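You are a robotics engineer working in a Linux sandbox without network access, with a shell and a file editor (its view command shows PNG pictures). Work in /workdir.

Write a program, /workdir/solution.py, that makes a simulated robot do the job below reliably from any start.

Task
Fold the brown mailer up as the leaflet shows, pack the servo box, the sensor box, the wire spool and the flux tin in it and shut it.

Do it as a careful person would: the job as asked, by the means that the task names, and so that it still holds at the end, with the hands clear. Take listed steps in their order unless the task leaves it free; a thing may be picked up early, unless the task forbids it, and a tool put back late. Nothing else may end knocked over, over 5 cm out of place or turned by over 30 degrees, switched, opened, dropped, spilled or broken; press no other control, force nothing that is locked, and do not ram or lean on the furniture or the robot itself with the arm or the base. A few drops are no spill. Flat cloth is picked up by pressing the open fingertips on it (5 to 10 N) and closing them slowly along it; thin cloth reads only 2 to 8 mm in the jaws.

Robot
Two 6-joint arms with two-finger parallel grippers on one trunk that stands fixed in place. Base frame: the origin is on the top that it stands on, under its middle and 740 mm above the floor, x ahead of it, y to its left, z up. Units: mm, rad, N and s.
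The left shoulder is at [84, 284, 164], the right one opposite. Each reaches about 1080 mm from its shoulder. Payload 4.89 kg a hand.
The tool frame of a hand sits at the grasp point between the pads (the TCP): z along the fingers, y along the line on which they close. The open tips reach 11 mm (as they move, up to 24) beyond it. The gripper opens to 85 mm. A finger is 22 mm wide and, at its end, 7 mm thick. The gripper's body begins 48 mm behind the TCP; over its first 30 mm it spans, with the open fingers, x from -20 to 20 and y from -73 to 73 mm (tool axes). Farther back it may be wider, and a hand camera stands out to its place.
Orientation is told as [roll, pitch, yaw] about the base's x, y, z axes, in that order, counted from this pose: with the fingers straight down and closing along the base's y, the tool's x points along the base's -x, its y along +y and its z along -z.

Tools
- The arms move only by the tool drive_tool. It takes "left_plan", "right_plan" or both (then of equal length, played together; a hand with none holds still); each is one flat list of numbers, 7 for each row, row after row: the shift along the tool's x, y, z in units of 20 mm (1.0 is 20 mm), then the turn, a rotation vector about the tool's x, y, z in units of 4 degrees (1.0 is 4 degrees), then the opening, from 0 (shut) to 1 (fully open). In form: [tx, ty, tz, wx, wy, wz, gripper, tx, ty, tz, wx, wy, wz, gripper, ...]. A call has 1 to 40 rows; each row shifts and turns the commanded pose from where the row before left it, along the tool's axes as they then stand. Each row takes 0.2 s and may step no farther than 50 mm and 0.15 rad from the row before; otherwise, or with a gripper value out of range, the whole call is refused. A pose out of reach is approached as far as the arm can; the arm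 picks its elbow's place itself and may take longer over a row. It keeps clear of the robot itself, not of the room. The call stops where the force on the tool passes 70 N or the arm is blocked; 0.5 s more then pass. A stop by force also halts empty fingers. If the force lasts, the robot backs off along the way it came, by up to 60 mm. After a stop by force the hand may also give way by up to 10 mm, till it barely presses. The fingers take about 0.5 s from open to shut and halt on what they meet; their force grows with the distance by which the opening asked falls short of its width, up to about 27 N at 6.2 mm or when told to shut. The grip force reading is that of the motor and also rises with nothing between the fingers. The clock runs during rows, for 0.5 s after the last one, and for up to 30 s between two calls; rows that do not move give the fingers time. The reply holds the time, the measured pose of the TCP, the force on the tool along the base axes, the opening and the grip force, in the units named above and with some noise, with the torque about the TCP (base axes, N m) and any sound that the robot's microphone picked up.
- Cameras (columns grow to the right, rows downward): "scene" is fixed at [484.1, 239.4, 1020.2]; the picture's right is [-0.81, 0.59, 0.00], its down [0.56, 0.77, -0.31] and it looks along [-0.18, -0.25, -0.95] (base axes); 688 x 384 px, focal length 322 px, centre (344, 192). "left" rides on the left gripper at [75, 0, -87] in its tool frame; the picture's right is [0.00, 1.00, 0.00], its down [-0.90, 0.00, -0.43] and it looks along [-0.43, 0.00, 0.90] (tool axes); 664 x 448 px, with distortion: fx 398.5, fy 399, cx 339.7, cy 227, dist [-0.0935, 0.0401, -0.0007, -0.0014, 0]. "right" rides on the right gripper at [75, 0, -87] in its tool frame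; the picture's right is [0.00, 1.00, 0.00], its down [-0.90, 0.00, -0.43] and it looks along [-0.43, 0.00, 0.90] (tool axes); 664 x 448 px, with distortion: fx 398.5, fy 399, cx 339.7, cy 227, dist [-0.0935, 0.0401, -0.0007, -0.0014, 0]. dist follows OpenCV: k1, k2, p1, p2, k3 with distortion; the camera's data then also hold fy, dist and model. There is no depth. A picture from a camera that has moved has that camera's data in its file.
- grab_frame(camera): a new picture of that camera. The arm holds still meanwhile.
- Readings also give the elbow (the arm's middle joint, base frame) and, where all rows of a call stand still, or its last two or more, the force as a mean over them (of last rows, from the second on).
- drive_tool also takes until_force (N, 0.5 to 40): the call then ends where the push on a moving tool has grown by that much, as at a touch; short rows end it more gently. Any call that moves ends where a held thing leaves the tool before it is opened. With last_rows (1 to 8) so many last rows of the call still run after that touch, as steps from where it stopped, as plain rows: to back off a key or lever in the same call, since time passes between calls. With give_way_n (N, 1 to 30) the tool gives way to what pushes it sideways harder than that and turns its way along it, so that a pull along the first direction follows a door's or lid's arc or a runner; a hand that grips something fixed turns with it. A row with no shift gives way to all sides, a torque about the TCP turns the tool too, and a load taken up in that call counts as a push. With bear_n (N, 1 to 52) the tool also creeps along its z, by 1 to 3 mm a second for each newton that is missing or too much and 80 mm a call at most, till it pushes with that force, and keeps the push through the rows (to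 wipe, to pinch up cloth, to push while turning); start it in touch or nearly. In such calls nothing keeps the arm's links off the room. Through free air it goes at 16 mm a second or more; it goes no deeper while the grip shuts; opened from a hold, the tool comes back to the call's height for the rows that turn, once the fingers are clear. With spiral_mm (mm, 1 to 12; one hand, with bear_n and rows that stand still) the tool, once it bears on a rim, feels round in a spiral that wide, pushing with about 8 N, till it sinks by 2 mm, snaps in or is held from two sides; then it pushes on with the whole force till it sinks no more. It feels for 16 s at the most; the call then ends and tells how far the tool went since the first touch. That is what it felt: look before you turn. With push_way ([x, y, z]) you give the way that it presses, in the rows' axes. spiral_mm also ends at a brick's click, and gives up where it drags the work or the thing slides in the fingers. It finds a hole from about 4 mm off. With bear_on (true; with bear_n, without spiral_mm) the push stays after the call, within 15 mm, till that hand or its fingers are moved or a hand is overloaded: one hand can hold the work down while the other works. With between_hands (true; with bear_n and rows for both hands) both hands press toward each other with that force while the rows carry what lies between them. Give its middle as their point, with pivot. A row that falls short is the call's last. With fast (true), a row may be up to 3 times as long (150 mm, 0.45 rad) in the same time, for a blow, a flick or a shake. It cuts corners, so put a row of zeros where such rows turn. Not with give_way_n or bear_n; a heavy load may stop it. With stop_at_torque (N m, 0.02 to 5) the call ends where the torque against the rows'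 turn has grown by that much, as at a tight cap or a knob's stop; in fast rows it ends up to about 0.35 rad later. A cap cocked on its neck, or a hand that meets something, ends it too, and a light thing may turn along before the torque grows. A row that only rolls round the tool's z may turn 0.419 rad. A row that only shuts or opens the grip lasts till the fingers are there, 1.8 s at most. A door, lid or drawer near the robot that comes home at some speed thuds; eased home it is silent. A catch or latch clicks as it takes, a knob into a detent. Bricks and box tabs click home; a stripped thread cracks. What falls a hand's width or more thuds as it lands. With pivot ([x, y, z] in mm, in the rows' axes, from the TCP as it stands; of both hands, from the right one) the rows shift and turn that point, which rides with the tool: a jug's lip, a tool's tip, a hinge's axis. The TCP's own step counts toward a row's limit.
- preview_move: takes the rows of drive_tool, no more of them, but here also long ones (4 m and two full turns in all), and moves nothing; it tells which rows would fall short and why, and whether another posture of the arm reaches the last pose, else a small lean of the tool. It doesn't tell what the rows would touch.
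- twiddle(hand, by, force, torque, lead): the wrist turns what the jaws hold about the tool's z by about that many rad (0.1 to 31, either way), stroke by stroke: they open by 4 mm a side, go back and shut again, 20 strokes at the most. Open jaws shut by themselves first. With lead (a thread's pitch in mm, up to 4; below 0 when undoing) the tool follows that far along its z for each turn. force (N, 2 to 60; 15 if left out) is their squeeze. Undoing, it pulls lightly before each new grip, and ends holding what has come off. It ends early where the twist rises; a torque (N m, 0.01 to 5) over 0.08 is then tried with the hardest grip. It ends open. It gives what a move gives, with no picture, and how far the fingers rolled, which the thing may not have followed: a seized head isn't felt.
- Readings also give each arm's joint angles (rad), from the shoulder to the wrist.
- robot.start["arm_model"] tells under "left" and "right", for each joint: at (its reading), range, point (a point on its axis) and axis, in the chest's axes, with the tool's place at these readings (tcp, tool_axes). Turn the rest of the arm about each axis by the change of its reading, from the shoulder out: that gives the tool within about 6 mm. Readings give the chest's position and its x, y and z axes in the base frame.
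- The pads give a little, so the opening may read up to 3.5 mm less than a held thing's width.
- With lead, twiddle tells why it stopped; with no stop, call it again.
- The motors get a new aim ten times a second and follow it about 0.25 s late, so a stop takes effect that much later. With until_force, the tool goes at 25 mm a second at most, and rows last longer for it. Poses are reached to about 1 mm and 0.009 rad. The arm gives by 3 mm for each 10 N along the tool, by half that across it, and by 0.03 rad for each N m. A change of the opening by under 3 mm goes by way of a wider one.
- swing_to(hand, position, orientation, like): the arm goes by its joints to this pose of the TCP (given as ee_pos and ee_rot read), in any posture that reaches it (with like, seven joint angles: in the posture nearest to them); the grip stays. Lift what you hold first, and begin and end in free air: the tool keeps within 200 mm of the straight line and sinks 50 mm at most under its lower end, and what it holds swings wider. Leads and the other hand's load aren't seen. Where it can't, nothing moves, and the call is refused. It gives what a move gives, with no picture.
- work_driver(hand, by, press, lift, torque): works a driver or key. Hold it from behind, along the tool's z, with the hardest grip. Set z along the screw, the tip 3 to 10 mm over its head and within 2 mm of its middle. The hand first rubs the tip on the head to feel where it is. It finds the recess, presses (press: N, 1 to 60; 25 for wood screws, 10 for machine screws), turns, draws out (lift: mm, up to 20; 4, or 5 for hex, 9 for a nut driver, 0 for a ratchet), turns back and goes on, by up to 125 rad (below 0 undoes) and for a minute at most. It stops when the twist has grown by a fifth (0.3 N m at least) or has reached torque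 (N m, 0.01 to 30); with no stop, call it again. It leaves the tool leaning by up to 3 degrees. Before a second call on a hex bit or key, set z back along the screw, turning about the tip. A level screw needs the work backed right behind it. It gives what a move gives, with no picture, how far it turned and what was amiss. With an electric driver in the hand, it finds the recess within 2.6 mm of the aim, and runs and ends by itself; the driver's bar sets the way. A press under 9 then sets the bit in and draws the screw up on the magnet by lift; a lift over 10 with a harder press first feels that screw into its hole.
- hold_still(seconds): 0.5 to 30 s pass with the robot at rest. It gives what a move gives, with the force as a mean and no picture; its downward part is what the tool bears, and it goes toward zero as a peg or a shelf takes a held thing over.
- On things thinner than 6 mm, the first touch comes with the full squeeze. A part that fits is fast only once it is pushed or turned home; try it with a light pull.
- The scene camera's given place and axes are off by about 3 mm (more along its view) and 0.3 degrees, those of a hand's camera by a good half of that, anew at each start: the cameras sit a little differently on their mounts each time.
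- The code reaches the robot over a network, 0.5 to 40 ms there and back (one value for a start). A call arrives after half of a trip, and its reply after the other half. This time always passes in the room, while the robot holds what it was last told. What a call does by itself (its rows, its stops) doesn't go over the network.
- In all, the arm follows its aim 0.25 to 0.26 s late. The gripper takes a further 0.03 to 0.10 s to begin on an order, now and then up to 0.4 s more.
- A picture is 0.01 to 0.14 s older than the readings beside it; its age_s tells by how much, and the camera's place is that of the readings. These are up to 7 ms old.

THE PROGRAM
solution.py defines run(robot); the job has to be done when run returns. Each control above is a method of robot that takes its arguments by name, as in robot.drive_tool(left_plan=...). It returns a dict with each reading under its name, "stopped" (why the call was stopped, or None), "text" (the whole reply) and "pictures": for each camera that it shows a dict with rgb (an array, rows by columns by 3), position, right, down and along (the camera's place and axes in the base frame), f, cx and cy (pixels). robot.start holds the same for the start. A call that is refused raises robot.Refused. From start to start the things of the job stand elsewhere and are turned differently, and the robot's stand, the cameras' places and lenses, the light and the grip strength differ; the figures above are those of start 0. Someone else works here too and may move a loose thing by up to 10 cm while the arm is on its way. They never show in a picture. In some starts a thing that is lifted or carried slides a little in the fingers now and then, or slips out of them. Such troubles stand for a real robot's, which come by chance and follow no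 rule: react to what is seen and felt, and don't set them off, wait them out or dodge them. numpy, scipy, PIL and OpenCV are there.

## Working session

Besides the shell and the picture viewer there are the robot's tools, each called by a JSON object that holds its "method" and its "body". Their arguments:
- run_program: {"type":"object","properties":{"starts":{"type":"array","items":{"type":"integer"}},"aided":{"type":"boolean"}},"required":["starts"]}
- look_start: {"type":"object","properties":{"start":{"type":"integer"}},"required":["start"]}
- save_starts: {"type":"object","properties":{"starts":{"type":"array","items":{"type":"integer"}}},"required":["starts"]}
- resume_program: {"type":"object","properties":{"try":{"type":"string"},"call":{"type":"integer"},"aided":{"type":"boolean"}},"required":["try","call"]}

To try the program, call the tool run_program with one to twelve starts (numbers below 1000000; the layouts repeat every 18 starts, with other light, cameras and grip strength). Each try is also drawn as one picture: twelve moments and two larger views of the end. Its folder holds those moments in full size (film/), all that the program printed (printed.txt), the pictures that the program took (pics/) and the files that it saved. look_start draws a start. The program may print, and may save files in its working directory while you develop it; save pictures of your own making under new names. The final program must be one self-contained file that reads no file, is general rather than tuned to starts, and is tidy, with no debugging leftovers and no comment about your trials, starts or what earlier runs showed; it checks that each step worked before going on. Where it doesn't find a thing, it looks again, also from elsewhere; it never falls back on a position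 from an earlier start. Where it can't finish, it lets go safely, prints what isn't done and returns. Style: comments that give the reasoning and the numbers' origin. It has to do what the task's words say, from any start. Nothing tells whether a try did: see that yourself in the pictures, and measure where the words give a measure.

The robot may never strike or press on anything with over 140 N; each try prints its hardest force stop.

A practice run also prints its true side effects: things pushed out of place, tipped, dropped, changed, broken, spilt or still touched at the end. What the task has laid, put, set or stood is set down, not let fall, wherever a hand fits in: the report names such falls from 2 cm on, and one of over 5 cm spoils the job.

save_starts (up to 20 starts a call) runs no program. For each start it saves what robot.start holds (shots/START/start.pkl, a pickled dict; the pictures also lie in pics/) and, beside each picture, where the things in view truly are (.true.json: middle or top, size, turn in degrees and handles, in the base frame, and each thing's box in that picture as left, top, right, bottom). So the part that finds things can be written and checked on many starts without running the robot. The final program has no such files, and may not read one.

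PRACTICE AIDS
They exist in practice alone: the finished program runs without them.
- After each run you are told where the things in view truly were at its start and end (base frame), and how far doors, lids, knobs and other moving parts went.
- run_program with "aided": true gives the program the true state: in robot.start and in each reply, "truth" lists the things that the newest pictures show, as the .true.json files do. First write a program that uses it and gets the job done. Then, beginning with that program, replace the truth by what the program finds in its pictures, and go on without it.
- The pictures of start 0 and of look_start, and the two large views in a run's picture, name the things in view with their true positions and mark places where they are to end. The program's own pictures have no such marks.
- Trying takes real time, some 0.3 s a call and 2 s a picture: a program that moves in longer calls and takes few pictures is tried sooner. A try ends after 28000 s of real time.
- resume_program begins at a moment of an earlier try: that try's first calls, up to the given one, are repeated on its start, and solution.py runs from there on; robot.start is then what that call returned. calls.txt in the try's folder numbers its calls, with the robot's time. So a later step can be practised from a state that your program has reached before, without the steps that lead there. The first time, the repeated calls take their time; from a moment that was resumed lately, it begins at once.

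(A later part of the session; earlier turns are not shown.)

View /tmp/sheet.png

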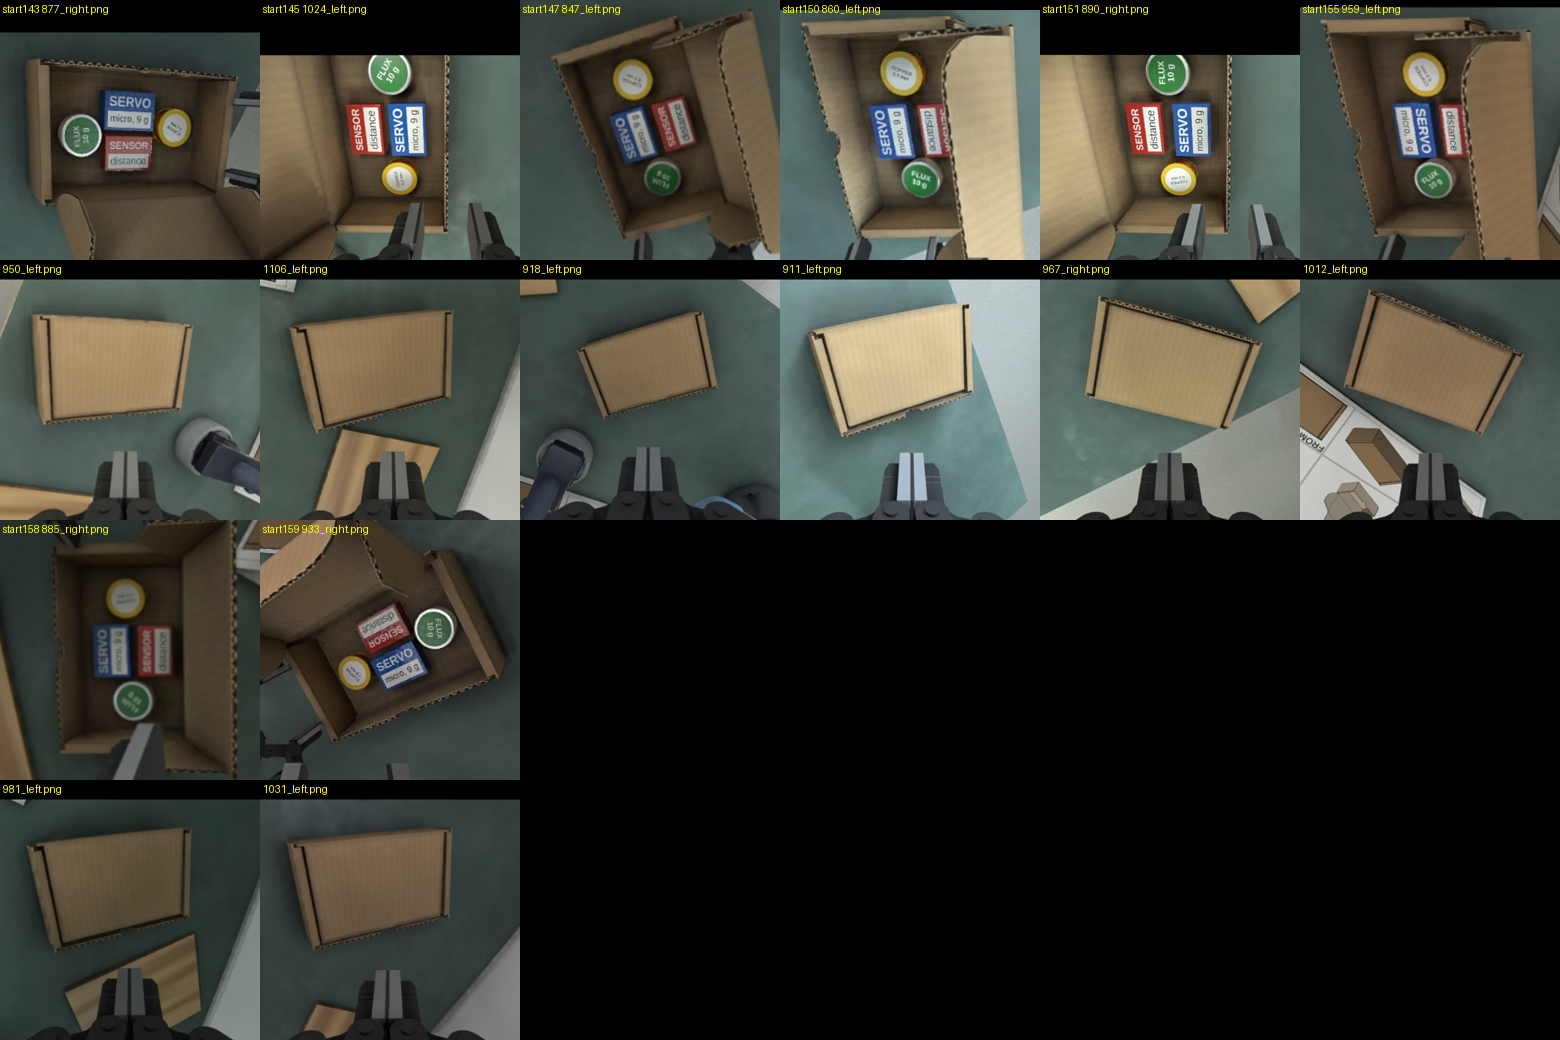

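{"method": "run_program", "body": {"starts": [144,146,149,152,153,154,156,160,175,184]}}

```text
start 144: the program ran to its end; ended at 1116 s after 779 calls; force stops 0; side effects: none; picture: runs/070_start144/film.png
truly, at the start (base frame, mm): brown mailer middle [306.0, -88.0, 2.0], turned 73.0 degrees; servo box middle [228.0, 219.0, 17.0], turned 17.0 degrees; brown mailer inside top [302.0, -87.0, 3.0], turned 73.0 degrees; sensor box middle [289.0, 351.0, 17.0], turned 7.0 degrees; wire spool middle [315.0, 239.0, 17.0], turned 13.0 degrees; flux tin middle [201.0, 331.0, 17.0], turned 33.0 degrees; brown mailer right front ear middle [420.0, -3.0, 2.0], turned to -0.0 degrees (shut 90.0, open 0.0); packing board middle [258.0, 287.0, 4.0], turned 13.0 degrees; brown mailer front wall middle [387.0, -113.0, 2.0], turned to 0.0 degrees (shut 90.0, open 0.0); brown mailer right outer wall middle [342.0, 29.0, 2.0], turned to -0.0 degrees (shut 90.0, open 0.0); brown mailer right wall top middle [351.0, 60.0, 2.0], turned to 0.0 degrees (shut 90.0, open 0.0); brown mailer right inner wall middle [361.0, 91.0, 2.0], turned to 0.0 degrees (shut 90.0, open 0.0); brown mailer left front ear middle [352.0, -222.0, 2.0], turned to -0.0 degrees (shut 90.0, open 0.0); brown mailer right back ear middle [259.0, 47.0, 2.0], turned to 0.0 degrees (shut 90.0, open 0.0); brown mailer back wall middle [224.0, -62.0, 2.0], turned to -0.0 degrees (shut 90.0, open 0.0); brown mailer left outer wall middle [269.0, -205.0, 2.0], turned to -0.0 degrees (shut 90.0, open 0.0)
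truly, at the end (base frame, mm): brown mailer middle [277.0, -67.0, 2.0], turned 33.0 degrees; brown mailer right wall top middle [353.0, -18.0, 60.0], turned to 89.6 degrees (shut 90.0, open 0.0); brown mailer lid middle [275.0, -63.0, 57.0], turned to 95.1 degrees (shut 90.0, open 0.0); brown mailer right lid wing middle [343.0, -19.0, 36.0], turned to 92.6 degrees (shut 90.0, open 0.0); brown mailer right inner wall middle [350.0, -20.0, 31.0], turned to 89.7 degrees (shut 90.0, open 0.0); brown mailer right outer wall middle [356.0, -16.0, 31.0], turned to 89.5 degrees (shut 90.0, open 0.0); brown mailer right front ear middle [370.0, -45.0, 29.0], turned to 89.5 degrees (shut 90.0, open 0.0); brown mailer right back ear middle [335.0, 10.0, 30.0], turned to 89.5 degrees (shut 90.0, open 0.0); brown mailer tuck flap middle [305.0, -110.0, 29.0], turned to 84.0 degrees (shut 90.0, open 0.0); brown mailer front wall middle [308.0, -114.0, 30.0], turned to 89.6 degrees (shut 90.0, open 0.0); brown mailer back wall middle [246.0, -18.0, 31.0], turned to 87.3 degrees (shut 90.0, open 0.0); brown mailer left wall top middle [201.0, -115.0, 60.0], turned to 89.6 degrees (shut 90.0, open 0.0); brown mailer left lid wing middle [207.0, -107.0, 36.0], turned to 93.9 degrees (shut 90.0, open 0.0); brown mailer left back ear middle [183.0, -88.0, 30.0], turned to 89.5 degrees (shut 90.0, open 0.0); brown mailer left outer wall middle [198.0, -117.0, 31.0], turned to 89.5 degrees (shut 90.0, open 0.0); brown mailer left inner wall middle [204.0, -113.0, 31.0], turned to 89.7 degrees (shut 90.0, open 0.0)
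truly, parts that move: brown mailer right front ear turns from 90 (shut) to 0 (open) degrees: -0 at the start, -13.2 to 149.3 on the way, 89.5 at the end; brown mailer front wall turns from 90 (shut) to 0 (open) degrees: 0 at the start, 0 to 147 on the way, 89.6 at the end; brown mailer right outer wall turns from 90 (shut) to 0 (open) degrees: -0 at the start, -0 to 90.4 on the way, 89.5 at the end; brown mailer right wall top turns from 90 (shut) to 0 (open) degrees: 0 at the start, 0 to 99.2 on the way, 89.6 at the end; brown mailer right inner wall turns from 90 (shut) to 0 (open) degrees: 0 at the start, 0 to 109.3 on the way, 89.7 at the end; brown mailer left front ear turns from 90 (shut) to 0 (open) degrees: -0 at the start, -27.9 to 149.9 on the way, 89.5 at the end; brown mailer right back ear turns from 90 (shut) to 0 (open) degrees: 0 at the start, -14.1 to 152.9 on the way, 89.5 at the end; brown mailer back wall turns from 90 (shut) to 0 (open) degrees: -0 at the start, -0 to 141.6 on the way, 87.3 at the end
start the front wall
fold the front wall
start the tuck flap
raise the back wall
fold the back wall
fold the left back ear
fold the left front ear
fold the right back ear
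fold the right front ear
raise the right side
roll the right side in
raise the left side
roll the left side in
pack the servo box
pack the sensor box
pack the wire spool
pack the flux tin
fold the left wing
fold the right wing
bend the tuck flap
tuck the lid in
see that the lid stays down
The mailer is folded, packed and shut.

start 146: the program ran to its end; ended at 1209 s after 853 calls; force stops 0; side effects: none; picture: runs/070_start146/film.png
truly, at the start (base frame, mm): brown mailer middle [323.0, -148.0, 2.0], turned 96.0 degrees; brown mailer inside top [319.0, -149.0, 3.0], turned 96.0 degrees; sensor box middle [282.0, 203.0, 17.0], turned -105.0 degrees; wire spool middle [168.0, 221.0, 17.0], turned -99.0 degrees; flux tin middle [296.0, 292.0, 17.0], turned -79.0 degrees; brown mailer front wall middle [408.0, -140.0, 2.0], turned to -0.0 degrees (shut 90.0, open 0.0); brown mailer right front ear middle [395.0, -26.0, 2.0], turned to -0.0 degrees (shut 90.0, open 0.0); packing board middle [234.0, 256.0, 4.0], turned -99.0 degrees; brown mailer left front ear middle [418.0, -254.0, 2.0], turned to -0.0 degrees (shut 90.0, open 0.0); brown mailer right outer wall middle [311.0, -26.0, 2.0], turned to -0.0 degrees (shut 90.0, open 0.0); brown mailer right wall top middle [308.0, 6.0, 2.0], turned to 0.0 degrees (shut 90.0, open 0.0); brown mailer right inner wall middle [305.0, 38.0, 2.0], turned to 0.0 degrees (shut 90.0, open 0.0); brown mailer left outer wall middle [335.0, -270.0, 2.0], turned to -0.0 degrees (shut 90.0, open 0.0); brown mailer left wall top middle [338.0, -302.0, 2.0], turned to 0.0 degrees (shut 90.0, open 0.0); brown mailer back wall middle [238.0, -157.0, 2.0], turned to -0.0 degrees (shut 90.0, open 0.0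); brown mailer right back ear middle [228.0, -42.0, 2.0], turned to 0.0 degrees (shut 90.0, open 0.0)
truly, at the end (base frame, mm): brown mailer middle [315.0, -97.0, 2.0], turned -79.0 degrees; brown mailer right wall top middle [332.0, -186.0, 60.0], turned to 91.0 degrees (shut 90.0, open 0.0); brown mailer right lid wing middle [334.0, -176.0, 36.0], turned to 92.5 degrees (shut 90.0, open 0.0); brown mailer right outer wall middle [333.0, -189.0, 31.0], turned to 89.5 degrees (shut 90.0, open 0.0); brown mailer right inner wall middle [331.0, -182.0, 31.0], turned to 88.3 degrees (shut 90.0, open 0.0); brown mailer lid middle [319.0, -97.0, 57.0], turned to 94.8 degrees (shut 90.0, open 0.0); brown mailer left wall top middle [298.0, -9.0, 59.0], turned to 92.2 degrees (shut 90.0, open 0.0); brown mailer back wall middle [372.0, -86.0, 31.0], turned to 87.6 degrees (shut 90.0, open 0.0); brown mailer front wall middle [260.0, -108.0, 30.0], turned to 90.3 degrees (shut 90.0, open 0.0); brown mailer tuck flap middle [264.0, -107.0, 29.0], turned to 84.4 degrees (shut 90.0, open 0.0); brown mailer left lid wing middle [303.0, -17.0, 36.0], turned to 92.6 degrees (shut 90.0, open 0.0); brown mailer left inner wall middle [298.0, -13.0, 31.0], turned to 87.1 degrees (shut 90.0, open 0.0); brown mailer left outer wall middle [297.0, -6.0, 31.0], turned to 89.5 degrees (shut 90.0, open 0.0); brown mailer left front ear middle [267.0, -15.0, 29.0], turned to 89.5 degrees (shut 90.0, open 0.0)
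truly, parts that move: brown mailer front wall turns from 90 (shut) to 0 (open) degrees: -0 at the start, -0 to 146 on the way, 90.3 at the end; brown mailer right front ear turns from 90 (shut) to 0 (open) degrees: -0 at the start, -26.8 to 151.4 on the way, 89.5 at the end; brown mailer left front ear turns from 90 (shut) to 0 (open) degrees: -0 at the start, -26.8 to 150.9 on the way, 89.5 at the end; brown mailer right outer wall turns from 90 (shut) to 0 (open) degrees: -0 at the start, -0 to 90.4 on the way, 89.5 at the end; brown mailer right wall top turns from 90 (shut) to 0 (open) degrees: 0 at the start, 0 to 98.8 on the way, 91 at the end; brown mailer right inner wall turns from 90 (shut) to 0 (open) degrees: 0 at the start, 0 to 109.3 on the way, 88.3 at the end; brown mailer left outer wall turns from 90 (shut) to 0 (open) degrees: -0 at the start, -0 to 90.3 on the way, 89.5 at the end; brown mailer left wall top turns from 90 (shut) to 0 (open) degrees: 0 at the start, 0 to 98.8 on the way, 92.2 at the end
start the front wall
fold the front wall
start the tuck flap
raise the back wall
fold the back wall
fold the left back ear
fold the left front ear
fold the right back ear
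fold the right front ear
raise the right side
roll the right side in
raise the left side
roll the left side in
pack the servo box
pack the sensor box
pack the wire spool
pack the flux tin
fold the right wing
fold the left wing
bend the tuck flap
tuck the lid in
see that the lid stays down
The mailer is folded, packed and shut.

start 149: the program ran to its end; ended at 1207 s after 881 calls; force stops 0; side effects: none; picture: runs/070_start149/film.png
truly, at the start (base frame, mm): brown mailer middle [302.0, -85.0, 2.0], turned 62.0 degrees; servo box middle [219.0, 314.0, 17.0], turned -6.0 degrees; brown mailer inside top [298.0, -83.0, 3.0], turned 62.0 degrees; sensor box middle [327.0, 413.0, 17.0], turned -16.0 degrees; wire spool middle [307.0, 299.0, 17.0], turned -10.0 degrees; flux tin middle [238.0, 428.0, 17.0], turned 10.0 degrees; packing board middle [273.0, 366.0, 4.0], turned -10.0 degrees; brown mailer right inner wall middle [390.0, 79.0, 2.0], turned to 0.0 degrees (shut 90.0, open 0.0); brown mailer right wall top middle [375.0, 51.0, 2.0], turned to 0.0 degrees (shut 90.0, open 0.0); brown mailer right front ear middle [430.0, -24.0, 2.0], turned to -0.0 degrees (shut 90.0, open 0.0); brown mailer right outer wall middle [360.0, 23.0, 2.0], turned to -0.0 degrees (shut 90.0, open 0.0); brown mailer right back ear middle [282.0, 56.0, 2.0], turned to 0.0 degrees (shut 90.0, open 0.0); brown mailer front wall middle [377.0, -125.0, 2.0], turned to 0.0 degrees (shut 90.0, open 0.0); brown mailer right lid wing middle [201.0, 86.0, 2.0], turned to 0.0 degrees (shut 90.0, open 0.0); brown mailer back wall middle [226.0, -45.0, 2.0], turned to -0.0 degrees (shut 90.0, open 0.0); brown mailer lid middle [153.0, -5.0, 2.0], turned to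 -0.0 degrees (shut 90.0, open 0.0)
truly, at the end (base frame, mm): brown mailer middle [271.0, -144.0, 2.0], turned 20.0 degrees; brown mailer right wall top middle [356.0, -114.0, 59.0], turned to 91.7 degrees (shut 90.0, open 0.0); brown mailer right lid wing middle [346.0, -114.0, 36.0], turned to 93.2 degrees (shut 90.0, open 0.0); brown mailer lid middle [270.0, -141.0, 57.0], turned to 93.9 degrees (shut 90.0, open 0.0); brown mailer right back ear middle [345.0, -83.0, 30.0], turned to 89.5 degrees (shut 90.0, open 0.0); brown mailer right outer wall middle [359.0, -113.0, 31.0], turned to 89.5 degrees (shut 90.0, open 0.0); brown mailer right inner wall middle [352.0, -115.0, 31.0], turned to 87.6 degrees (shut 90.0, open 0.0); brown mailer back wall middle [252.0, -90.0, 31.0], turned to 88.5 degrees (shut 90.0, open 0.0); brown mailer left wall top middle [186.0, -174.0, 60.0], turned to 83.6 degrees (shut 90.0, open 0.0); brown mailer tuck flap middle [289.0, -193.0, 29.0], turned to 85.4 degrees (shut 90.0, open 0.0); brown mailer front wall middle [290.0, -197.0, 30.0], turned to 90.5 degrees (shut 90.0, open 0.0); brown mailer left lid wing middle [194.0, -168.0, 36.0], turned to 94.4 degrees (shut 90.0, open 0.0); brown mailer left outer wall middle [183.0, -175.0, 31.0], turned to 89.5 degrees (shut 90.0, open 0.0); brown mailer left inner wall middle [190.0, -173.0, 32.0], turned to 95.6 degrees (shut 90.0, open 0.0); mailer leaflet middle [-194.0, -38.0, 133.0], turned 91.0 degrees
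truly, parts that move: brown mailer right inner wall turns from 90 (shut) to 0 (open) degrees: 0 at the start, 0 to 108 on the way, 87.6 at the end; brown mailer right wall top turns from 90 (shut) to 0 (open) degrees: 0 at the start, 0 to 99.1 on the way, 91.7 at the end; brown mailer right front ear turns from 90 (shut) to 0 (open) degrees: -0 at the start, -27.9 to 150.4 on the way, 89.5 at the end; brown mailer right outer wall turns from 90 (shut) to 0 (open) degrees: -0 at the start, -0 to 90.4 on the way, 89.5 at the end; brown mailer right back ear turns from 90 (shut) to 0 (open) degrees: 0 at the start, -11.6 to 150.3 on the way, 89.5 at the end; brown mailer front wall turns from 90 (shut) to 0 (open) degrees: 0 at the start, 0 to 147 on the way, 90.5 at the end; brown mailer right lid wing turns from 90 (shut) to 0 (open) degrees: 0 at the start, 0 to 156.6 on the way, 93.2 at the end; brown mailer back wall turns from 90 (shut) to 0 (open) degrees: -0 at the start, -0.1 to 140.4 on the way, 88.5 at the end
start the front wall
fold the front wall
start the tuck flap
raise the back wall
fold the back wall
fold the left back ear
fold the left front ear
fold the right back ear
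fold the right front ear
raise the right side
roll the right side in
raise the left side
roll the left side in
pack the servo box
pack the sensor box
pack the wire spool
pack the flux tin
fold the left wing
fold the right wing
bend the tuck flap
tuck the lid in
see that the lid stays down
The mailer is folded, packed and shut.

start 152: the program ran to its end; ended at 1914 s after 1261 calls; force stops 0; side effects: none; picture: runs/070_start152/film.png
truly, at the start (base frame, mm): brown mailer middle [13.0, -237.0, 2.0], turned 5.0 degrees; servo box middle [397.0, -625.0, 17.0], turned 28.0 degrees; brown mailer inside top [13.0, -233.0, 3.0], turned 5.0 degrees; sensor box middle [433.0, -483.0, 17.0], turned 18.0 degrees; wire spool middle [479.0, -589.0, 17.0], turned 24.0 degrees; flux tin middle [351.0, -520.0, 17.0], turned 44.0 degrees; mailer leaflet middle [367.0, 27.0, 133.0], turned -37.0 degrees; packing board middle [414.0, -552.0, 4.0], turned 24.0 degrees; brown mailer right inner wall middle [199.0, -222.0, 2.0], turned to 0.0 degrees (shut 90.0, open 0.0)
truly, at the end (base frame, mm): brown mailer middle [301.0, -169.0, 2.0], turned 149.0 degrees; servo box middle [397.0, -625.0, 17.0], turned 28.0 degrees; brown mailer inside top [298.0, -172.0, 3.0], turned 149.0 degrees; sensor box middle [433.0, -483.0, 17.0], turned 18.0 degrees; wire spool middle [479.0, -589.0, 17.0], turned 24.0 degrees; flux tin middle [351.0, -520.0, 17.0], turned 44.0 degrees; brown mailer tuck flap middle [249.0, -254.0, 185.0], turned to 33.9 degrees (shut 90.0, open 0.0); brown mailer left lid wing middle [347.0, -292.0, 111.0], turned to 0.3 degrees (shut 90.0, open 0.0); brown mailer lid middle [259.0, -238.0, 110.0], turned to -22.0 degrees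 (shut 90.0, open 0.0); brown mailer right lid wing middle [170.0, -185.0, 111.0], turned to 0.1 degrees (shut 90.0, open 0.0); brown mailer left wall top middle [378.0, -216.0, 59.0], turned to 92.5 degrees (shut 90.0, open 0.0); brown mailer left back ear middle [361.0, -243.0, 30.0], turned to 89.5 degrees (shut 90.0, open 0.0); brown mailer back wall middle [271.0, -218.0, 31.0], turned to 87.9 degrees (shut 90.0, open 0.0); brown mailer left inner wall middle [375.0, -214.0, 31.0], turned to 86.8 degrees (shut 90.0, open 0.0); brown mailer left outer wall middle [381.0, -217.0, 31.0], turned to 89.5 degrees (shut 90.0, open 0.0); brown mailer right wall top middle [223.0, -122.0, 59.0], turned to 91.6 degrees (shut 90.0, open 0.0)
truly, parts that move: brown mailer right inner wall turns from 90 (shut) to 0 (open) degrees: 0 at the start, 0 to 111 on the way, 87.7 at the end; brown mailer right lid wing turns from 90 (shut) to 0 (open) degrees: 0 at the start, 0 to 0.3 on the way, 0.1 at the end; brown mailer right back ear turns from 90 (shut) to 0 (open) degrees: 0 at the start, -6.7 to 147.3 on the way, 89.5 at the end; brown mailer lid turns from 90 (shut) to 0 (open) degrees: -0 at the start, -40.7 to 13.5 on the way, -22 at the end; brown mailer back wall turns from 90 (shut) to 0 (open) degrees: -0 at the start, -0.1 to 138.1 on the way, 87.9 at the end; brown mailer right outer wall turns from 90 (shut) to 0 (open) degrees: -0 at the start, -0 to 90.3 on the way, 89.5 at the end; brown mailer right wall top turns from 90 (shut) to 0 (open) degrees: 0 at the start, 0 to 99.1 on the way, 91.6 at the end; brown mailer tuck flap turns from 90 (shut) to 0 (open) degrees: -0 at the start, -0 to 58.5 on the way, 33.9 at the end
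start the tuck flap
start the front wall
fold the front wall
raise the back wall
fold the back wall
fold the right back ear
fold the left back ear
fold the right front ear
fold the left front ear
(no hand gets to where it could look)
(the mailer does not look as it did)
raise the right side
roll the right side in
raise the left side
roll the left side in
pack the servo box
(the right arm has no free way)
(the servo box was not found)
(the servo box was not found)
(the right arm has no free way)
(the servo box was not found)
(the servo box was not found)
(the servo box was not found)
(the servo box was not found)
(the servo box was not found)
(the servo box was not found)
(the servo box was not found)
(the servo box was not found)
Not finished: the servo box does not get to its place.
Not packed: servo box, sensor box, wire spool, flux tin
The mailer is not known to be shut.

start 153: the program ran to its end; ended at 1446 s after 1066 calls; force stops 0; side effects: none; picture: runs/070_start153/film.png
truly, at the start (base frame, mm): brown mailer middle [252.0, -144.0, 2.0], turned 57.0 degrees; servo box middle [146.0, 192.0, 17.0], turned 101.0 degrees; brown mailer inside top [249.0, -142.0, 3.0], turned 57.0 degrees; sensor box middle [21.0, 267.0, 17.0], turned 91.0 degrees; flux tin middle [32.0, 177.0, 17.0], turned 117.0 degrees; brown mailer right inner wall middle [353.0, 13.0, 2.0], turned to 0.0 degrees (shut 90.0, open 0.0); brown mailer right wall top middle [336.0, -14.0, 2.0], turned to 0.0 degrees (shut 90.0, open 0.0); brown mailer right front ear middle [385.0, -93.0, 2.0], turned to -0.0 degrees (shut 90.0, open 0.0); brown mailer right outer wall middle [319.0, -41.0, 2.0], turned to -0.0 degrees (shut 90.0, open 0.0); brown mailer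 right back ear middle [244.0, -2.0, 2.0], turned to 0.0 degrees (shut 90.0, open 0.0); brown mailer front wall middle [324.0, -190.0, 2.0], turned to 0.0 degrees (shut 90.0, open 0.0); brown mailer right lid wing middle [165.0, 35.0, 2.0], turned to 0.0 degrees (shut 90.0, open 0.0); packing board middle [81.0, 229.0, 4.0], turned 97.0 degrees; brown mailer back wall middle [180.0, -97.0, 2.0], turned to -0.0 degrees (shut 90.0, open 0.0)
truly, at the end (base frame, mm): mailer leaflet middle [-194.0, -99.0, 133.0], turned 84.0 degrees; brown mailer right front ear middle [208.0, -122.0, 29.0], turned to 89.5 degrees (shut 90.0, open 0.0); brown mailer right wall top middle [238.0, -131.0, 60.0], turned to 90.7 degrees (shut 90.0, open 0.0); brown mailer front wall middle [210.0, -28.0, 30.0], turned to 89.7 degrees (shut 90.0, open 0.0); brown mailer tuck flap middle [213.0, -29.0, 29.0], turned to 86.5 degrees (shut 90.0, open 0.0); brown mailer right lid wing middle [243.0, -122.0, 36.0], turned to 92.6 degrees (shut 90.0, open 0.0); brown mailer right outer wall middle [237.0, -134.0, 31.0], turned to 89.5 degrees (shut 90.0, open 0.0); brown mailer right inner wall middle [239.0, -127.0, 31.0], turned to 88.6 degrees (shut 90.0, open 0.0); brown mailer lid middle [266.0, -45.0, 57.0], turned to 92.8 degrees (shut 90.0, open 0.0); brown mailer left wall top middle [289.0, 42.0, 59.0], turned to 92.4 degrees (shut 90.0, open 0.0); brown mailer back wall middle [318.0, -60.0, 31.0], turned to 89.5 degrees (shut 90.0, open 0.0); brown mailer left lid wing middle [289.0, 33.0, 36.0], turned to 92.2 degrees (shut 90.0, open 0.0); brown mailer left inner wall middle [288.0, 39.0, 31.0], turned to 86.9 degrees (shut 90.0, open 0.0); brown mailer left outer wall middle [290.0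, 46.0, 31.0], turned to 89.5 degrees (shut 90.0, open 0.0); packing board middle [81.0, 229.0, 4.0], turned 97.0 degrees
truly, parts that move: brown mailer right inner wall turns from 90 (shut) to 0 (open) degrees: 0 at the start, 0 to 108.8 on the way, 88.6 at the end; brown mailer right wall top turns from 90 (shut) to 0 (open) degrees: 0 at the start, 0 to 98.9 on the way, 90.7 at the end; brown mailer right front ear turns from 90 (shut) to 0 (open) degrees: -0 at the start, -28.8 to 147.9 on the way, 89.5 at the end; brown mailer right outer wall turns from 90 (shut) to 0 (open) degrees: -0 at the start, -0 to 90.3 on the way, 89.5 at the end; brown mailer right back ear turns from 90 (shut) to 0 (open) degrees: 0 at the start, -7.6 to 148.9 on the way, 89.5 at the end; brown mailer front wall turns from 90 (shut) to 0 (open) degrees: 0 at the start, 0 to 147.2 on the way, 89.7 at the end; brown mailer right lid wing turns from 90 (shut) to 0 (open) degrees: 0 at the start, 0 to 155.6 on the way, 92.6 at the end; brown mailer back wall turns from 90 (shut) to 0 (open) degrees: -0 at the start, -0 to 138.5 on the way, 89.5 at the end
start the front wall
fold the front wall
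start the tuck flap
raise the back wall
fold the back wall
fold the right back ear
fold the right front ear
fold the left back ear
fold the left front ear
raise the right side
roll the right side in
raise the left side
roll the left side in
pack the servo box
pack the sensor box
(the left arm cannot make way)
(the left arm cannot make way)
(the left arm cannot make way)
(the left arm cannot make way)
(the left arm cannot make way)
(the left arm cannot make way)
(the left arm cannot make way)
(the left arm cannot make way)
(the left arm cannot make way)
(the left arm cannot make way)
pack the wire spool
pack the flux tin
(the flux tin does not show where it was)
fold the right wing
fold the left wing
bend the tuck flap
tuck the lid in
see that the lid stays down
The mailer is folded, packed and shut.

start 154: the program ran to its end; ended at 1399 s after 963 calls; force stops 0; side effects: none; picture: runs/070_start154/film.png
truly, at the start (base frame, mm): brown mailer middle [21.0, -196.0, 2.0], turned -24.0 degrees; servo box middle [506.0, -485.0, 17.0], turned 91.0 degrees; brown mailer inside top [22.0, -192.0, 3.0], turned -24.0 degrees; sensor box middle [397.0, -389.0, 17.0], turned 81.0 degrees; wire spool middle [512.0, -395.0, 17.0], turned 87.0 degrees; flux tin middle [391.0, -479.0, 17.0], turned 107.0 degrees; mailer leaflet middle [341.0, 66.0, 133.0], turned -41.0 degrees; brown mailer right lid wing middle [184.0, -81.0, 2.0], turned to 0.0 degrees (shut 90.0, open 0.0); brown mailer right back ear middle [160.0, -165.0, 2.0], turned to 0.0 degrees (shut 90.0, open 0.0); brown mailer tuck flap middle [121.0, 33.0, 2.0], turned to -0.0 degrees (shut 90.0, open 0.0); brown mailer right inner wall middle [192.0, -271.0, 2.0], turned to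 0.0 degrees (shut 90.0, open 0.0); brown mailer lid middle [89.0, -41.0, 2.0], turned to -0.0 degrees (shut 90.0, open 0.0)
truly, at the end (base frame, mm): brown mailer middle [330.0, -188.0, 2.0], turned 140.0 degrees; brown mailer right wall top middle [261.0, -130.0, 59.0], turned to 91.6 degrees (shut 90.0, open 0.0); brown mailer left wall top middle [399.0, -246.0, 59.0], turned to 92.0 degrees (shut 90.0, open 0.0); brown mailer lid middle [329.0, -189.0, 57.0], turned to 92.8 degrees (shut 90.0, open 0.0); brown mailer right lid wing middle [267.0, -137.0, 36.0], turned to 92.2 degrees (shut 90.0, open 0.0); brown mailer right inner wall middle [264.0, -132.0, 31.0], turned to 87.7 degrees (shut 90.0, open 0.0); brown mailer right outer wall middle [259.0, -127.0, 31.0], turned to 89.5 degrees (shut 90.0, open 0.0); brown mailer right back ear middle [241.0, -154.0, 29.0], turned to 89.5 degrees (shut 90.0, open 0.0); brown mailer right front ear middle [282.0, -105.0, 30.0], turned to 89.5 degrees (shut 90.0, open 0.0); brown mailer left front ear middle [420.0, -221.0, 30.0], turned to 89.5 degrees (shut 90.0, open 0.0); brown mailer left lid wing middle [390.0, -241.0, 36.0], turned to 94.4 degrees (shut 90.0, open 0.0); brown mailer left outer wall middle [402.0, -248.0, 31.0], turned to 89.5 degrees (shut 90.0, open 0.0); brown mailer left inner wall middle [396.0, -243.0, 31.0], turned to 87.3 degrees (shut 90.0, open 0.0); brown mailer back wall middle [294.0, -231.0, 31.0], turned to 89.6 degrees (shut 90.0, open 0.0); brown mailer tuck flap middle [364.0, -147.0, 29.0], turned to 86.6 degrees (shut 90.0, open 0.0); brown mailer front wall middle [367.0, -144.0, 30.0], turned to 87.5 degrees (shut 90.0, open 0.0)
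truly, parts that move: brown mailer right lid wing turns from 90 (shut) to 0 (open) degrees: 0 at the start, 0 to 155.5 on the way, 92.2 at the end; brown mailer right back ear turns from 90 (shut) to 0 (open) degrees: 0 at the start, -10.9 to 148.9 on the way, 89.5 at the end; brown mailer tuck flap turns from 90 (shut) to 0 (open) degrees: -0 at the start, -0 to 113.3 on the way, 86.6 at the end; brown mailer right inner wall turns from 90 (shut) to 0 (open) degrees: 0 at the start, 0 to 110.1 on the way, 87.7 at the end; brown mailer lid turns from 90 (shut) to 0 (open) degrees: -0 at the start, -43 to 92.8 on the way, 92.8 at the end; brown mailer back wall turns from 90 (shut) to 0 (open) degrees: -0 at the start, -0 to 140.1 on the way, 89.6 at the end; brown mailer right wall top turns from 90 (shut) to 0 (open) degrees: 0 at the start, 0 to 99.1 on the way, 91.6 at the end; brown mailer right outer wall turns from 90 (shut) to 0 (open) degrees: -0 at the start, -0 to 90.5 on the way, 89.5 at the end
start the front wall
fold the front wall
start the tuck flap
raise the back wall
fold the back wall
fold the right back ear
fold the left back ear
fold the right front ear
fold the left front ear
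raise the left side
roll the left side in
raise the right side
roll the right side in
pack the servo box
(the servo box is not in the fingers)
pack the sensor box
pack the wire spool
(the right arm was stopped: stopped in row 1 (right hand): the held thing left the tool; the commanded pose is now the measured one)
pack the flux tin
(the right arm has no free way)
(the right arm has no free way)
fold the right wing
fold the left wing
bend the tuck flap
tuck the lid in
see that the lid stays down
The mailer is folded, packed and shut.

start 156: the program ran to its end; ended at 1220 s after 884 calls; force stops 0; side effects: none; picture: runs/070_start156/film.png
truly, at the start (base frame, mm): brown mailer middle [200.0, -107.0, 2.0], turned 127.0 degrees; brown mailer inside top [197.0, -110.0, 3.0], turned 127.0 degrees; sensor box middle [302.0, 209.0, 17.0], turned -106.0 degrees; wire spool middle [188.0, 228.0, 17.0], turned -100.0 degrees; flux tin middle [317.0, 298.0, 17.0], turned -80.0 degrees; brown mailer front wall middle [268.0, -56.0, 2.0], turned to 0.0 degrees (shut 90.0, open 0.0); packing board middle [255.0, 263.0, 4.0], turned -100.0 degrees; brown mailer left front ear middle [337.0, -148.0, 2.0], turned to -0.0 degrees (shut 90.0, open 0.0); brown mailer right front ear middle [199.0, 35.0, 2.0], turned to -0.0 degrees (shut 90.0, open 0.0); brown mailer left outer wall middle [274.0, -205.0, 2.0], turned to -0.0 degrees (shut 90.0, open 0.0); brown mailer right outer wall middle [127.0, -9.0, 2.0], turned to -0.0 degrees (shut 90.0, open 0.0); brown mailer left wall top middle [293.0, -231.0, 2.0], turned to 0.0 degrees (shut 90.0, open 0.0); brown mailer right wall top middle [107.0, 17.0, 2.0], turned to 0.0 degrees (shut 90.0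, open 0.0); brown mailer left inner wall middle [313.0, -256.0, 2.0], turned to 0.0 degrees (shut 90.0, open 0.0); brown mailer right inner wall middle [88.0, 42.0, 2.0], turned to 0.0 degrees (shut 90.0, open 0.0)
truly, at the end (base frame, mm): brown mailer middle [270.0, -63.0, 2.0], turned 179.0 degrees; brown mailer right wall top middle [180.0, -62.0, 59.0], turned to 92.5 degrees (shut 90.0, open 0.0); brown mailer right lid wing middle [190.0, -62.0, 36.0], turned to 95.3 degrees (shut 90.0, open 0.0); brown mailer right outer wall middle [176.0, -62.0, 31.0], turned to 89.5 degrees (shut 90.0, open 0.0); brown mailer right inner wall middle [184.0, -62.0, 31.0], turned to 86.8 degrees (shut 90.0, open 0.0); brown mailer right back ear middle [179.0, -93.0, 29.0], turned to 89.5 degrees (shut 90.0, open 0.0); brown mailer lid middle [270.0, -64.0, 57.0], turned to 91.3 degrees (shut 90.0, open 0.0); brown mailer back wall middle [269.0, -119.0, 31.0], turned to 91.1 degrees (shut 90.0, open 0.0); brown mailer tuck flap middle [271.0, -10.0, 29.0], turned to 88.2 degrees (shut 90.0, open 0.0); brown mailer front wall middle [271.0, -7.0, 30.0], turned to 89.2 degrees (shut 90.0, open 0.0); brown mailer left wall top middle [360.0, -65.0, 60.0], turned to 88.4 degrees (shut 90.0, open 0.0); brown mailer left lid wing middle [350.0, -65.0, 36.0], turned to 94.0 degrees (shut 90.0, open 0.0); brown mailer left inner wall middle [356.0, -65.0, 31.0], turned to 90.9 degrees (shut 90.0, open 0.0); brown mailer left outer wall middle [363.0, -65.0, 31.0], turned to 89.5 degrees (shut 90.0, open 0.0); mailer leaflet middle [-174.0, -126.0, 133.0], turned 92.0 degrees; packing board middle [255.0, 263.0, 4.0], turned -100.0 degrees
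truly, parts that move: brown mailer front wall turns from 90 (shut) to 0 (open) degrees: 0 at the start, 0 to 146.9 on the way, 89.2 at the end; brown mailer left front ear turns from 90 (shut) to 0 (open) degrees: -0 at the start, -27.9 to 146.3 on the way, 89.5 at the end; brown mailer right front ear turns from 90 (shut) to 0 (open) degrees: -0 at the start, -27.9 to 148.3 on the way, 89.5 at the end; brown mailer left outer wall turns from 90 (shut) to 0 (open) degrees: -0 at the start, -0 to 90.2 on the way, 89.5 at the end; brown mailer right outer wall turns from 90 (shut) to 0 (open) degrees: -0 at the start, -0 to 90.4 on the way, 89.5 at the end; brown mailer left wall top turns from 90 (shut) to 0 (open) degrees: 0 at the start, 0 to 99.1 on the way, 88.4 at the end; brown mailer right wall top turns from 90 (shut) to 0 (open) degrees: 0 at the start, 0 to 99 on the way, 92.5 at the end; brown mailer left inner wall turns from 90 (shut) to 0 (open) degrees: 0 at the start, 0 to 110.6 on the way, 90.9 at the end
start the front wall
fold the front wall
start the tuck flap
raise the back wall
fold the back wall
fold the left back ear
fold the left front ear
fold the right back ear
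fold the right front ear
raise the right side
roll the right side in
raise the left side
roll the left side in
pack the servo box
pack the sensor box
pack the wire spool
pack the flux tin
fold the right wing
fold the left wing
bend the tuck flap
tuck the lid in
see that the lid stays down
The mailer is folded, packed and shut.

start 160: the program ran to its end; ended at 1454 s after 1058 calls; force stops 0; side effects: none; picture: runs/070_start160/film.png
truly, at the start (base frame, mm): brown mailer middle [149.0, -39.0, 2.0], turned -96.0 degrees; servo box middle [196.0, -413.0, 17.0], turned -25.0 degrees; brown mailer inside top [153.0, -40.0, 3.0], turned -96.0 degrees; sensor box middle [330.0, -356.0, 17.0], turned -35.0 degrees; wire spool middle [275.0, -456.0, 17.0], turned -29.0 degrees; flux tin middle [252.0, -312.0, 17.0], turned -9.0 degrees; mailer leaflet middle [527.0, 122.0, 133.0], turned -86.0 degrees; packing board middle [264.0, -382.0, 4.0], turned -29.0 degrees; brown mailer tuck flap middle [397.0, -67.0, 2.0], turned to -0.0 degrees (shut 90.0, open 0.0); brown mailer lid middle [317.0, -58.0, 2.0], turned to -0.0 degrees (shut 90.0, open 0.0); brown mailer right lid wing middle [307.0, -161.0, 2.0], turned to 0.0 degrees (shut 90.0, open 0.0); brown mailer left lid wing middle [330.0, 44.0, 2.0], turned to 0.0 degrees (shut 90.0, open 0.0); brown mailer right back ear middle [220.0, -163.0, 2.0], turned to 0.0 degrees (shut 90.0, open 0.0); brown mailer back wall middle [234.0, -49.0, 2.0], turned to -0.0 degrees (shut 90.0, open 0.0); brown mailer right inner wall middle [128.0, -225.0, 2.0], turned to 0.0 degrees (shut 90.0, open 0.0); brown mailer left back ear middle [245.0, 65.0, 2.0], turned to 0.0 degrees (shut 90.0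, open 0.0)
truly, at the end (base frame, mm): brown mailer left wall top middle [314.0, 89.0, 59.0], turned to 91.2 degrees (shut 90.0, open 0.0); brown mailer lid middle [342.0, 3.0, 57.0], turned to 94.4 degrees (shut 90.0, open 0.0); brown mailer front wall middle [283.0, -13.0, 30.0], turned to 88.9 degrees (shut 90.0, open 0.0); brown mailer tuck flap middle [288.0, -12.0, 29.0], turned to 84.7 degrees (shut 90.0, open 0.0); brown mailer left lid wing middle [320.0, 81.0, 36.0], turned to 94.7 degrees (shut 90.0, open 0.0); brown mailer left inner wall middle [315.0, 85.0, 31.0], turned to 88.1 degrees (shut 90.0, open 0.0); brown mailer left outer wall middle [313.0, 92.0, 31.0], turned to 89.5 degrees (shut 90.0, open 0.0); brown mailer right wall top middle [363.0, -85.0, 59.0], turned to 93.4 degrees (shut 90.0, open 0.0); brown mailer left back ear middle [345.0, 98.0, 30.0], turned to 89.5 degrees (shut 90.0, open 0.0); mailer leaflet middle [528.0, 122.0, 133.0], turned -85.0 degrees; brown mailer right front ear middle [332.0, -93.0, 30.0], turned to 89.5 degrees (shut 90.0, open 0.0); brown mailer right lid wing middle [364.0, -75.0, 36.0], turned to 92.1 degrees (shut 90.0, open 0.0); brown mailer right inner wall middle [362.0, -81.0, 31.0], turned to 85.8 degrees (shut 90.0, open 0.0); brown mailer back wall middle [394.0, 18.0, 31.0], turned to 88.0 degrees (shut 90.0, open 0.0); brown mailer right outer wall middle [364.0, -88.0, 31.0], turned to 89.5 degrees (shut 90.0, open 0.0); brown mailer right back ear middle [394.0, -76.0, 30.0], turned to 89.5 degrees (shut 90.0, open 0.0)
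truly, parts that move: brown mailer tuck flap turns from 90 (shut) to 0 (open) degrees: -0 at the start, -0 to 109.8 on the way, 84.7 at the end; brown mailer lid turns from 90 (shut) to 0 (open) degrees: -0 at the start, -55.9 to 94.5 on the way, 94.4 at the end; brown mailer right lid wing turns from 90 (shut) to 0 (open) degrees: 0 at the start, 0 to 154.7 on the way, 92.1 at the end; brown mailer left lid wing turns from 90 (shut) to 0 (open) degrees: 0 at the start, 0 to 158.7 on the way, 94.7 at the end; brown mailer right back ear turns from 90 (shut) to 0 (open) degrees: 0 at the start, -17.7 to 149 on the way, 89.5 at the end; brown mailer back wall turns from 90 (shut) to 0 (open) degrees: -0 at the start, -0 to 142.6 on the way, 88 at the end; brown mailer right inner wall turns from 90 (shut) to 0 (open) degrees: 0 at the start, 0 to 109.2 on the way, 85.8 at the end; brown mailer left back ear turns from 90 (shut) to 0 (open) degrees: 0 at the start, -17.7 to 150.2 on the way, 89.5 at the end
start the tuck flap
raise the back wall
(the mailer does not look as it did)
start the front wall
fold the back wall
fold the front wall
fold the right back ear
fold the right front ear
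fold the left back ear
fold the left front ear
raise the left side
roll the left side in
raise the right side
(the mailer does not look as it did)
roll the right side in
pack the servo box
pack the sensor box
pack the wire spool
(the wire spool is not in the fingers)
pack the flux tin
fold the right wing
fold the left wing
bend the tuck flap
tuck the lid in
see that the lid stays down
The mailer is folded, packed and shut.

start 175: the program ran to its end; ended at 1234 s after 906 calls; force stops 0; side effects: none; picture: runs/070_start175/film.png
truly, at the start (base frame, mm): brown mailer middle [62.0, -210.0, 2.0], turned -40.0 degrees; servo box middle [382.0, -408.0, 17.0], turned -97.0 degrees; brown mailer inside top [65.0, -207.0, 3.0], turned -40.0 degrees; sensor box middle [477.0, -519.0, 17.0], turned -107.0 degrees; wire spool middle [364.0, -497.0, 17.0], turned -101.0 degrees; flux tin middle [494.0, -431.0, 17.0], turned -81.0 degrees; mailer leaflet middle [402.0, 14.0, 133.0], turned -58.0 degrees; brown mailer right lid wing middle [250.0, -145.0, 2.0], turned to 0.0 degrees (shut 90.0, open 0.0); brown mailer tuck flap middle [222.0, -18.0, 2.0], turned to -0.0 degrees (shut 90.0, open 0.0); brown mailer right back ear middle [204.0, -218.0, 2.0], turned to 0.0 degrees (shut 90.0, open 0.0); brown mailer lid middle [170.0, -79.0, 2.0], turned to -0.0 degrees (shut 90.0, open 0.0)
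truly, at the end (base frame, mm): brown mailer middle [188.0, -92.0, 2.0], turned 83.0 degrees; mailer leaflet middle [402.0, 14.0, 133.0], turned -58.0 degrees; brown mailer right wall top middle [200.0, -2.0, 59.0], turned to 91.8 degrees (shut 90.0, open 0.0); brown mailer lid middle [186.0, -92.0, 57.0], turned to 93.2 degrees (shut 90.0, open 0.0); brown mailer right lid wing middle [196.0, -11.0, 36.0], turned to 92.6 degrees (shut 90.0, open 0.0); brown mailer right inner wall middle [199.0, -6.0, 31.0], turned to 87.5 degrees (shut 90.0, open 0.0); brown mailer right outer wall middle [200.0, 1.0, 31.0], turned to 89.5 degrees (shut 90.0, open 0.0); brown mailer right back ear middle [168.0, 2.0, 30.0], turned to 89.5 degrees (shut 90.0, open 0.0); brown mailer front wall middle [245.0, -99.0, 30.0], turned to 89.4 degrees (shut 90.0, open 0.0); brown mailer tuck flap middle [241.0, -99.0, 29.0], turned to 86.1 degrees (shut 90.0, open 0.0); brown mailer back wall middle [132.0, -85.0, 31.0], turned to 89.1 degrees (shut 90.0, open 0.0); brown mailer left front ear middle [208.0, -185.0, 29.0], turned to 89.5 degrees (shut 90.0, open 0.0); brown mailer left wall top middle [177.0, -181.0, 60.0], turned to 90.5 degrees (shut 90.0, open 0.0); brown mailer left lid wing middle [176.0, -172.0, 36.0], turned to 93.9 degrees (shut 90.0, open 0.0); brown mailer left inner wall middle [177.0, -178.0, 31.0], turned to 88.8 degrees (shut 90.0, open 0.0); brown mailer left outer wall middle [176.0, -185.0, 31.0], turned to 89.5 degrees (shut 90.0, open 0.0)
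truly, parts that move: brown mailer right lid wing turns from 90 (shut) to 0 (open) degrees: 0 at the start, 0 to 155.7 on the way, 92.6 at the end; brown mailer tuck flap turns from 90 (shut) to 0 (open) degrees: -0 at the start, -0 to 116.5 on the way, 86.1 at the end; brown mailer right back ear turns from 90 (shut) to 0 (open) degrees: 0 at the start, -6.6 to 150.3 on the way, 89.5 at the end; brown mailer lid turns from 90 (shut) to 0 (open) degrees: -0 at the start, -40.5 to 93.3 on the way, 93.2 at the end; brown mailer back wall turns from 90 (shut) to 0 (open) degrees: -0 at the start, -0 to 138 on the way, 89.1 at the end; brown mailer left lid wing turns from 90 (shut) to 0 (open) degrees: 0 at the start, 0 to 158.6 on the way, 93.9 at the end; brown mailer right outer wall turns from 90 (shut) to 0 (open) degrees: -0 at the start, -0 to 90.5 on the way, 89.5 at the end; brown mailer left back ear turns from 90 (shut) to 0 (open) degrees: 0 at the start, -6.6 to 149 on the way, 89.5 at the end
start the front wall
fold the front wall
start the tuck flap
(the mailer does not look as it did)
raise the back wall
fold the back wall
fold the right back ear
fold the left back ear
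fold the right front ear
fold the left front ear
raise the left side
roll the left side in
raise the right side
roll the right side in
pack the servo box
pack the sensor box
pack the wire spool
(the right arm was stopped: stopped in row 14 (right hand): the held thing left the tool; the commanded pose is now the measured one)
pack the flux tin
(the flux tin does not show where it was)
fold the right wing
fold the left wing
bend the tuck flap
tuck the lid in
see that the lid stays down
The mailer is folded, packed and shut.

start 184: the program ran to its end; ended at 1709 s after 1199 calls; force stops 0; side effects: none; picture: runs/070_start184/film.png
truly, at the start (base frame, mm): brown mailer middle [75.0, -239.0, 2.0], turned -32.0 degrees; servo box middle [396.0, -359.0, 17.0], turned -112.0 degrees; brown mailer inside top [77.0, -235.0, 3.0], turned -32.0 degrees; sensor box middle [459.0, -491.0, 17.0], turned -122.0 degrees; wire spool middle [356.0, -440.0, 17.0], turned -116.0 degrees; flux tin middle [499.0, -410.0, 17.0], turned -96.0 degrees; mailer leaflet middle [301.0, 111.0, 133.0], turned -39.0 degrees; brown mailer tuck flap middle [206.0, -26.0, 2.0], turned to -0.0 degrees (shut 90.0, open 0.0); brown mailer right lid wing middle [252.0, -147.0, 2.0], turned to 0.0 degrees (shut 90.0, open 0.0); brown mailer lid middle [164.0, -94.0, 2.0], turned to -0.0 degrees (shut 90.0, open 0.0); brown mailer right back ear middle [217.0, -227.0, 2.0], turned to 0.0 degrees (shut 90.0, open 0.0); brown mailer back wall middle [120.0, -166.0, 2.0], turned to -0.0 degrees (shut 90.0, open 0.0); brown mailer left lid wing middle [76.0, -39.0, 2.0], turned to 0.0 degrees (shut 90.0, open 0.0)
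truly, at the end (base frame, mm): brown mailer middle [476.0, -252.0, 2.0], turned 151.0 degrees; brown mailer left wall top middle [554.0, -296.0, 60.0], turned to 90.5 degrees (shut 90.0, open 0.0); brown mailer lid middle [473.0, -257.0, 57.0], turned to 96.4 degrees (shut 90.0, open 0.0); brown mailer left lid wing middle [543.0, -296.0, 36.0], turned to 93.7 degrees (shut 90.0, open 0.0); brown mailer left inner wall middle [551.0, -294.0, 31.0], turned to 88.8 degrees (shut 90.0, open 0.0); brown mailer left outer wall middle [557.0, -298.0, 31.0], turned to 89.5 degrees (shut 90.0, open 0.0); brown mailer left front ear middle [570.0, -269.0, 29.0], turned to 89.5 degrees (shut 90.0, open 0.0); brown mailer right wall top middle [397.0, -208.0, 60.0], turned to 89.0 degrees (shut 90.0, open 0.0); brown mailer back wall middle [447.0, -303.0, 31.0], turned to 86.0 degrees (shut 90.0, open 0.0); brown mailer tuck flap middle [501.0, -207.0, 29.0], turned to 82.5 degrees (shut 90.0, open 0.0); brown mailer front wall middle [503.0, -203.0, 30.0], turned to 90.0 degrees (shut 90.0, open 0.0); brown mailer right lid wing middle [402.0, -217.0, 36.0], turned to 93.0 degrees (shut 90.0, open 0.0); brown mailer right inner wall middle [400.0, -210.0, 31.0], turned to 90.3 degrees (shut 90.0, open 0.0); brown mailer right outer wall middle [394.0, -206.0, 31.0], turned to 89.5 degrees (shut 90.0, open 0.0); brown mailer right front ear middle [413.0, -180.0, 29.0], turned to 89.5 degrees (shut 90.0, open 0.0); brown mailer right back ear middle [381.0, -237.0, 31.0], turned to 89.5 degrees (shut 90.0, open 0.0)
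truly, parts that move: brown mailer tuck flap turns from 90 (shut) to 0 (open) degrees: -0 at the start, -0 to 105 on the way, 82.5 at the end; brown mailer right lid wing turns from 90 (shut) to 0 (open) degrees: 0 at the start, 0 to 157 on the way, 93 at the end; brown mailer lid turns from 90 (shut) to 0 (open) degrees: -0 at the start, -47.7 to 96.5 on the way, 96.4 at the end; brown mailer right back ear turns from 90 (shut) to 0 (open) degrees: 0 at the start, -10.7 to 145 on the way, 89.5 at the end; brown mailer back wall turns from 90 (shut) to 0 (open) degrees: -0 at the start, -0.1 to 140 on the way, 86 at the end; brown mailer left lid wing turns from 90 (shut) to 0 (open) degrees: 0 at the start, 0 to 157.5 on the way, 93.7 at the end; brown mailer right inner wall turns from 90 (shut) to 0 (open) degrees: 0 at the start, 0 to 109.3 on the way, 90.3 at the end; brown mailer left back ear turns from 90 (shut) to 0 (open) degrees: 0 at the start, -10.7 to 150.8 on the way, 89.5 at the end
start the tuck flap
start the front wall
fold the front wall
raise the back wall
fold the back wall
fold the right back ear
fold the right front ear
fold the left back ear
fold the left front ear
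raise the left side
roll the left side in
raise the right side
roll the right side in
pack the servo box
pack the sensor box
pack the wire spool
pack the flux tin
(the flux tin does not show where it was)
(the right arm was stopped: stopped in row 3 (right hand): the held thing left the tool; the commanded pose is now the measured one)
fold the right wing
fold the left wing
bend the tuck flap
tuck the lid in
see that the lid stays down
The mailer is folded, packed and shut.
```

```bash
cd /workdir && python3 dev/sheet.py 070 2>&1 | tail -12; ls src; wc -l src/*; grep -n "was not found\|has no free way\|cannot make way" src/*.py
```

```text
/workdir/runs/070_start144 776_right.png [0.81, 0.53, 0.77, 0.61]
/workdir/runs/070_start146 859_left.png [0.75, 0.55, 0.74, 0.89]
/workdir/runs/070_start149 856_left.png [0.94, 0.93, 0.74, 0.94]
/workdir/runs/070_start152 1280_right.png [0.59, 0.87, 0.61, 0.95]
/workdir/runs/070_start153 1052_right.png [0.74, 0.76, 0.59, 0.93]
/workdir/runs/070_start154 947_right.png [0.76, 0.83, 0.68, 0.86]
/workdir/runs/070_start156 869_right.png [0.66, 0.52, 0.52, 0.81]
/workdir/runs/070_start160 1059_left.png [0.79, 0.64, 0.72, 0.89]
/workdir/runs/070_start175 889_right.png [0.52, 0.88, 0.75, 0.63]
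/workdir/runs/070_start184 1174_right.png [0.53, 0.86, 0.73, 0.64]
10_math.py
20_arm.py
30_mailer.py
40_plan.py
50_robot.py
52_view.py
54_room.py
56_fit.py
58_things.py
60_moves.py
65_places.py
70_bench.py
72_look.py
74_work.py
80_job.py
    85 src/10_math.py
   145 src/20_arm.py
   178 src/30_mailer.py
   192 src/40_plan.py
   142 src/50_robot.py
    98 src/52_view.py
   150 src/54_room.py
   326 src/56_fit.py
   133 src/58_things.py
   642 src/60_moves.py
    99 src/65_places.py
   115 src/70_bench.py
   285 src/72_look.py
   454 src/74_work.py
   292 src/80_job.py
  3336 total
src/40_plan.py:12:# The part of an arm that cannot make way for the other one.
src/70_bench.py:51:            raise NoWay(f"the {hand} arm has no free way")
src/70_bench.py:85:        raise NoWay(f"the {hand} arm cannot make way")
src/72_look.py:137:            raise Trouble("the blank, the board or the leaflet was not found")
src/72_look.py:284:        raise Trouble(f"the {thing.name} was not found")
```

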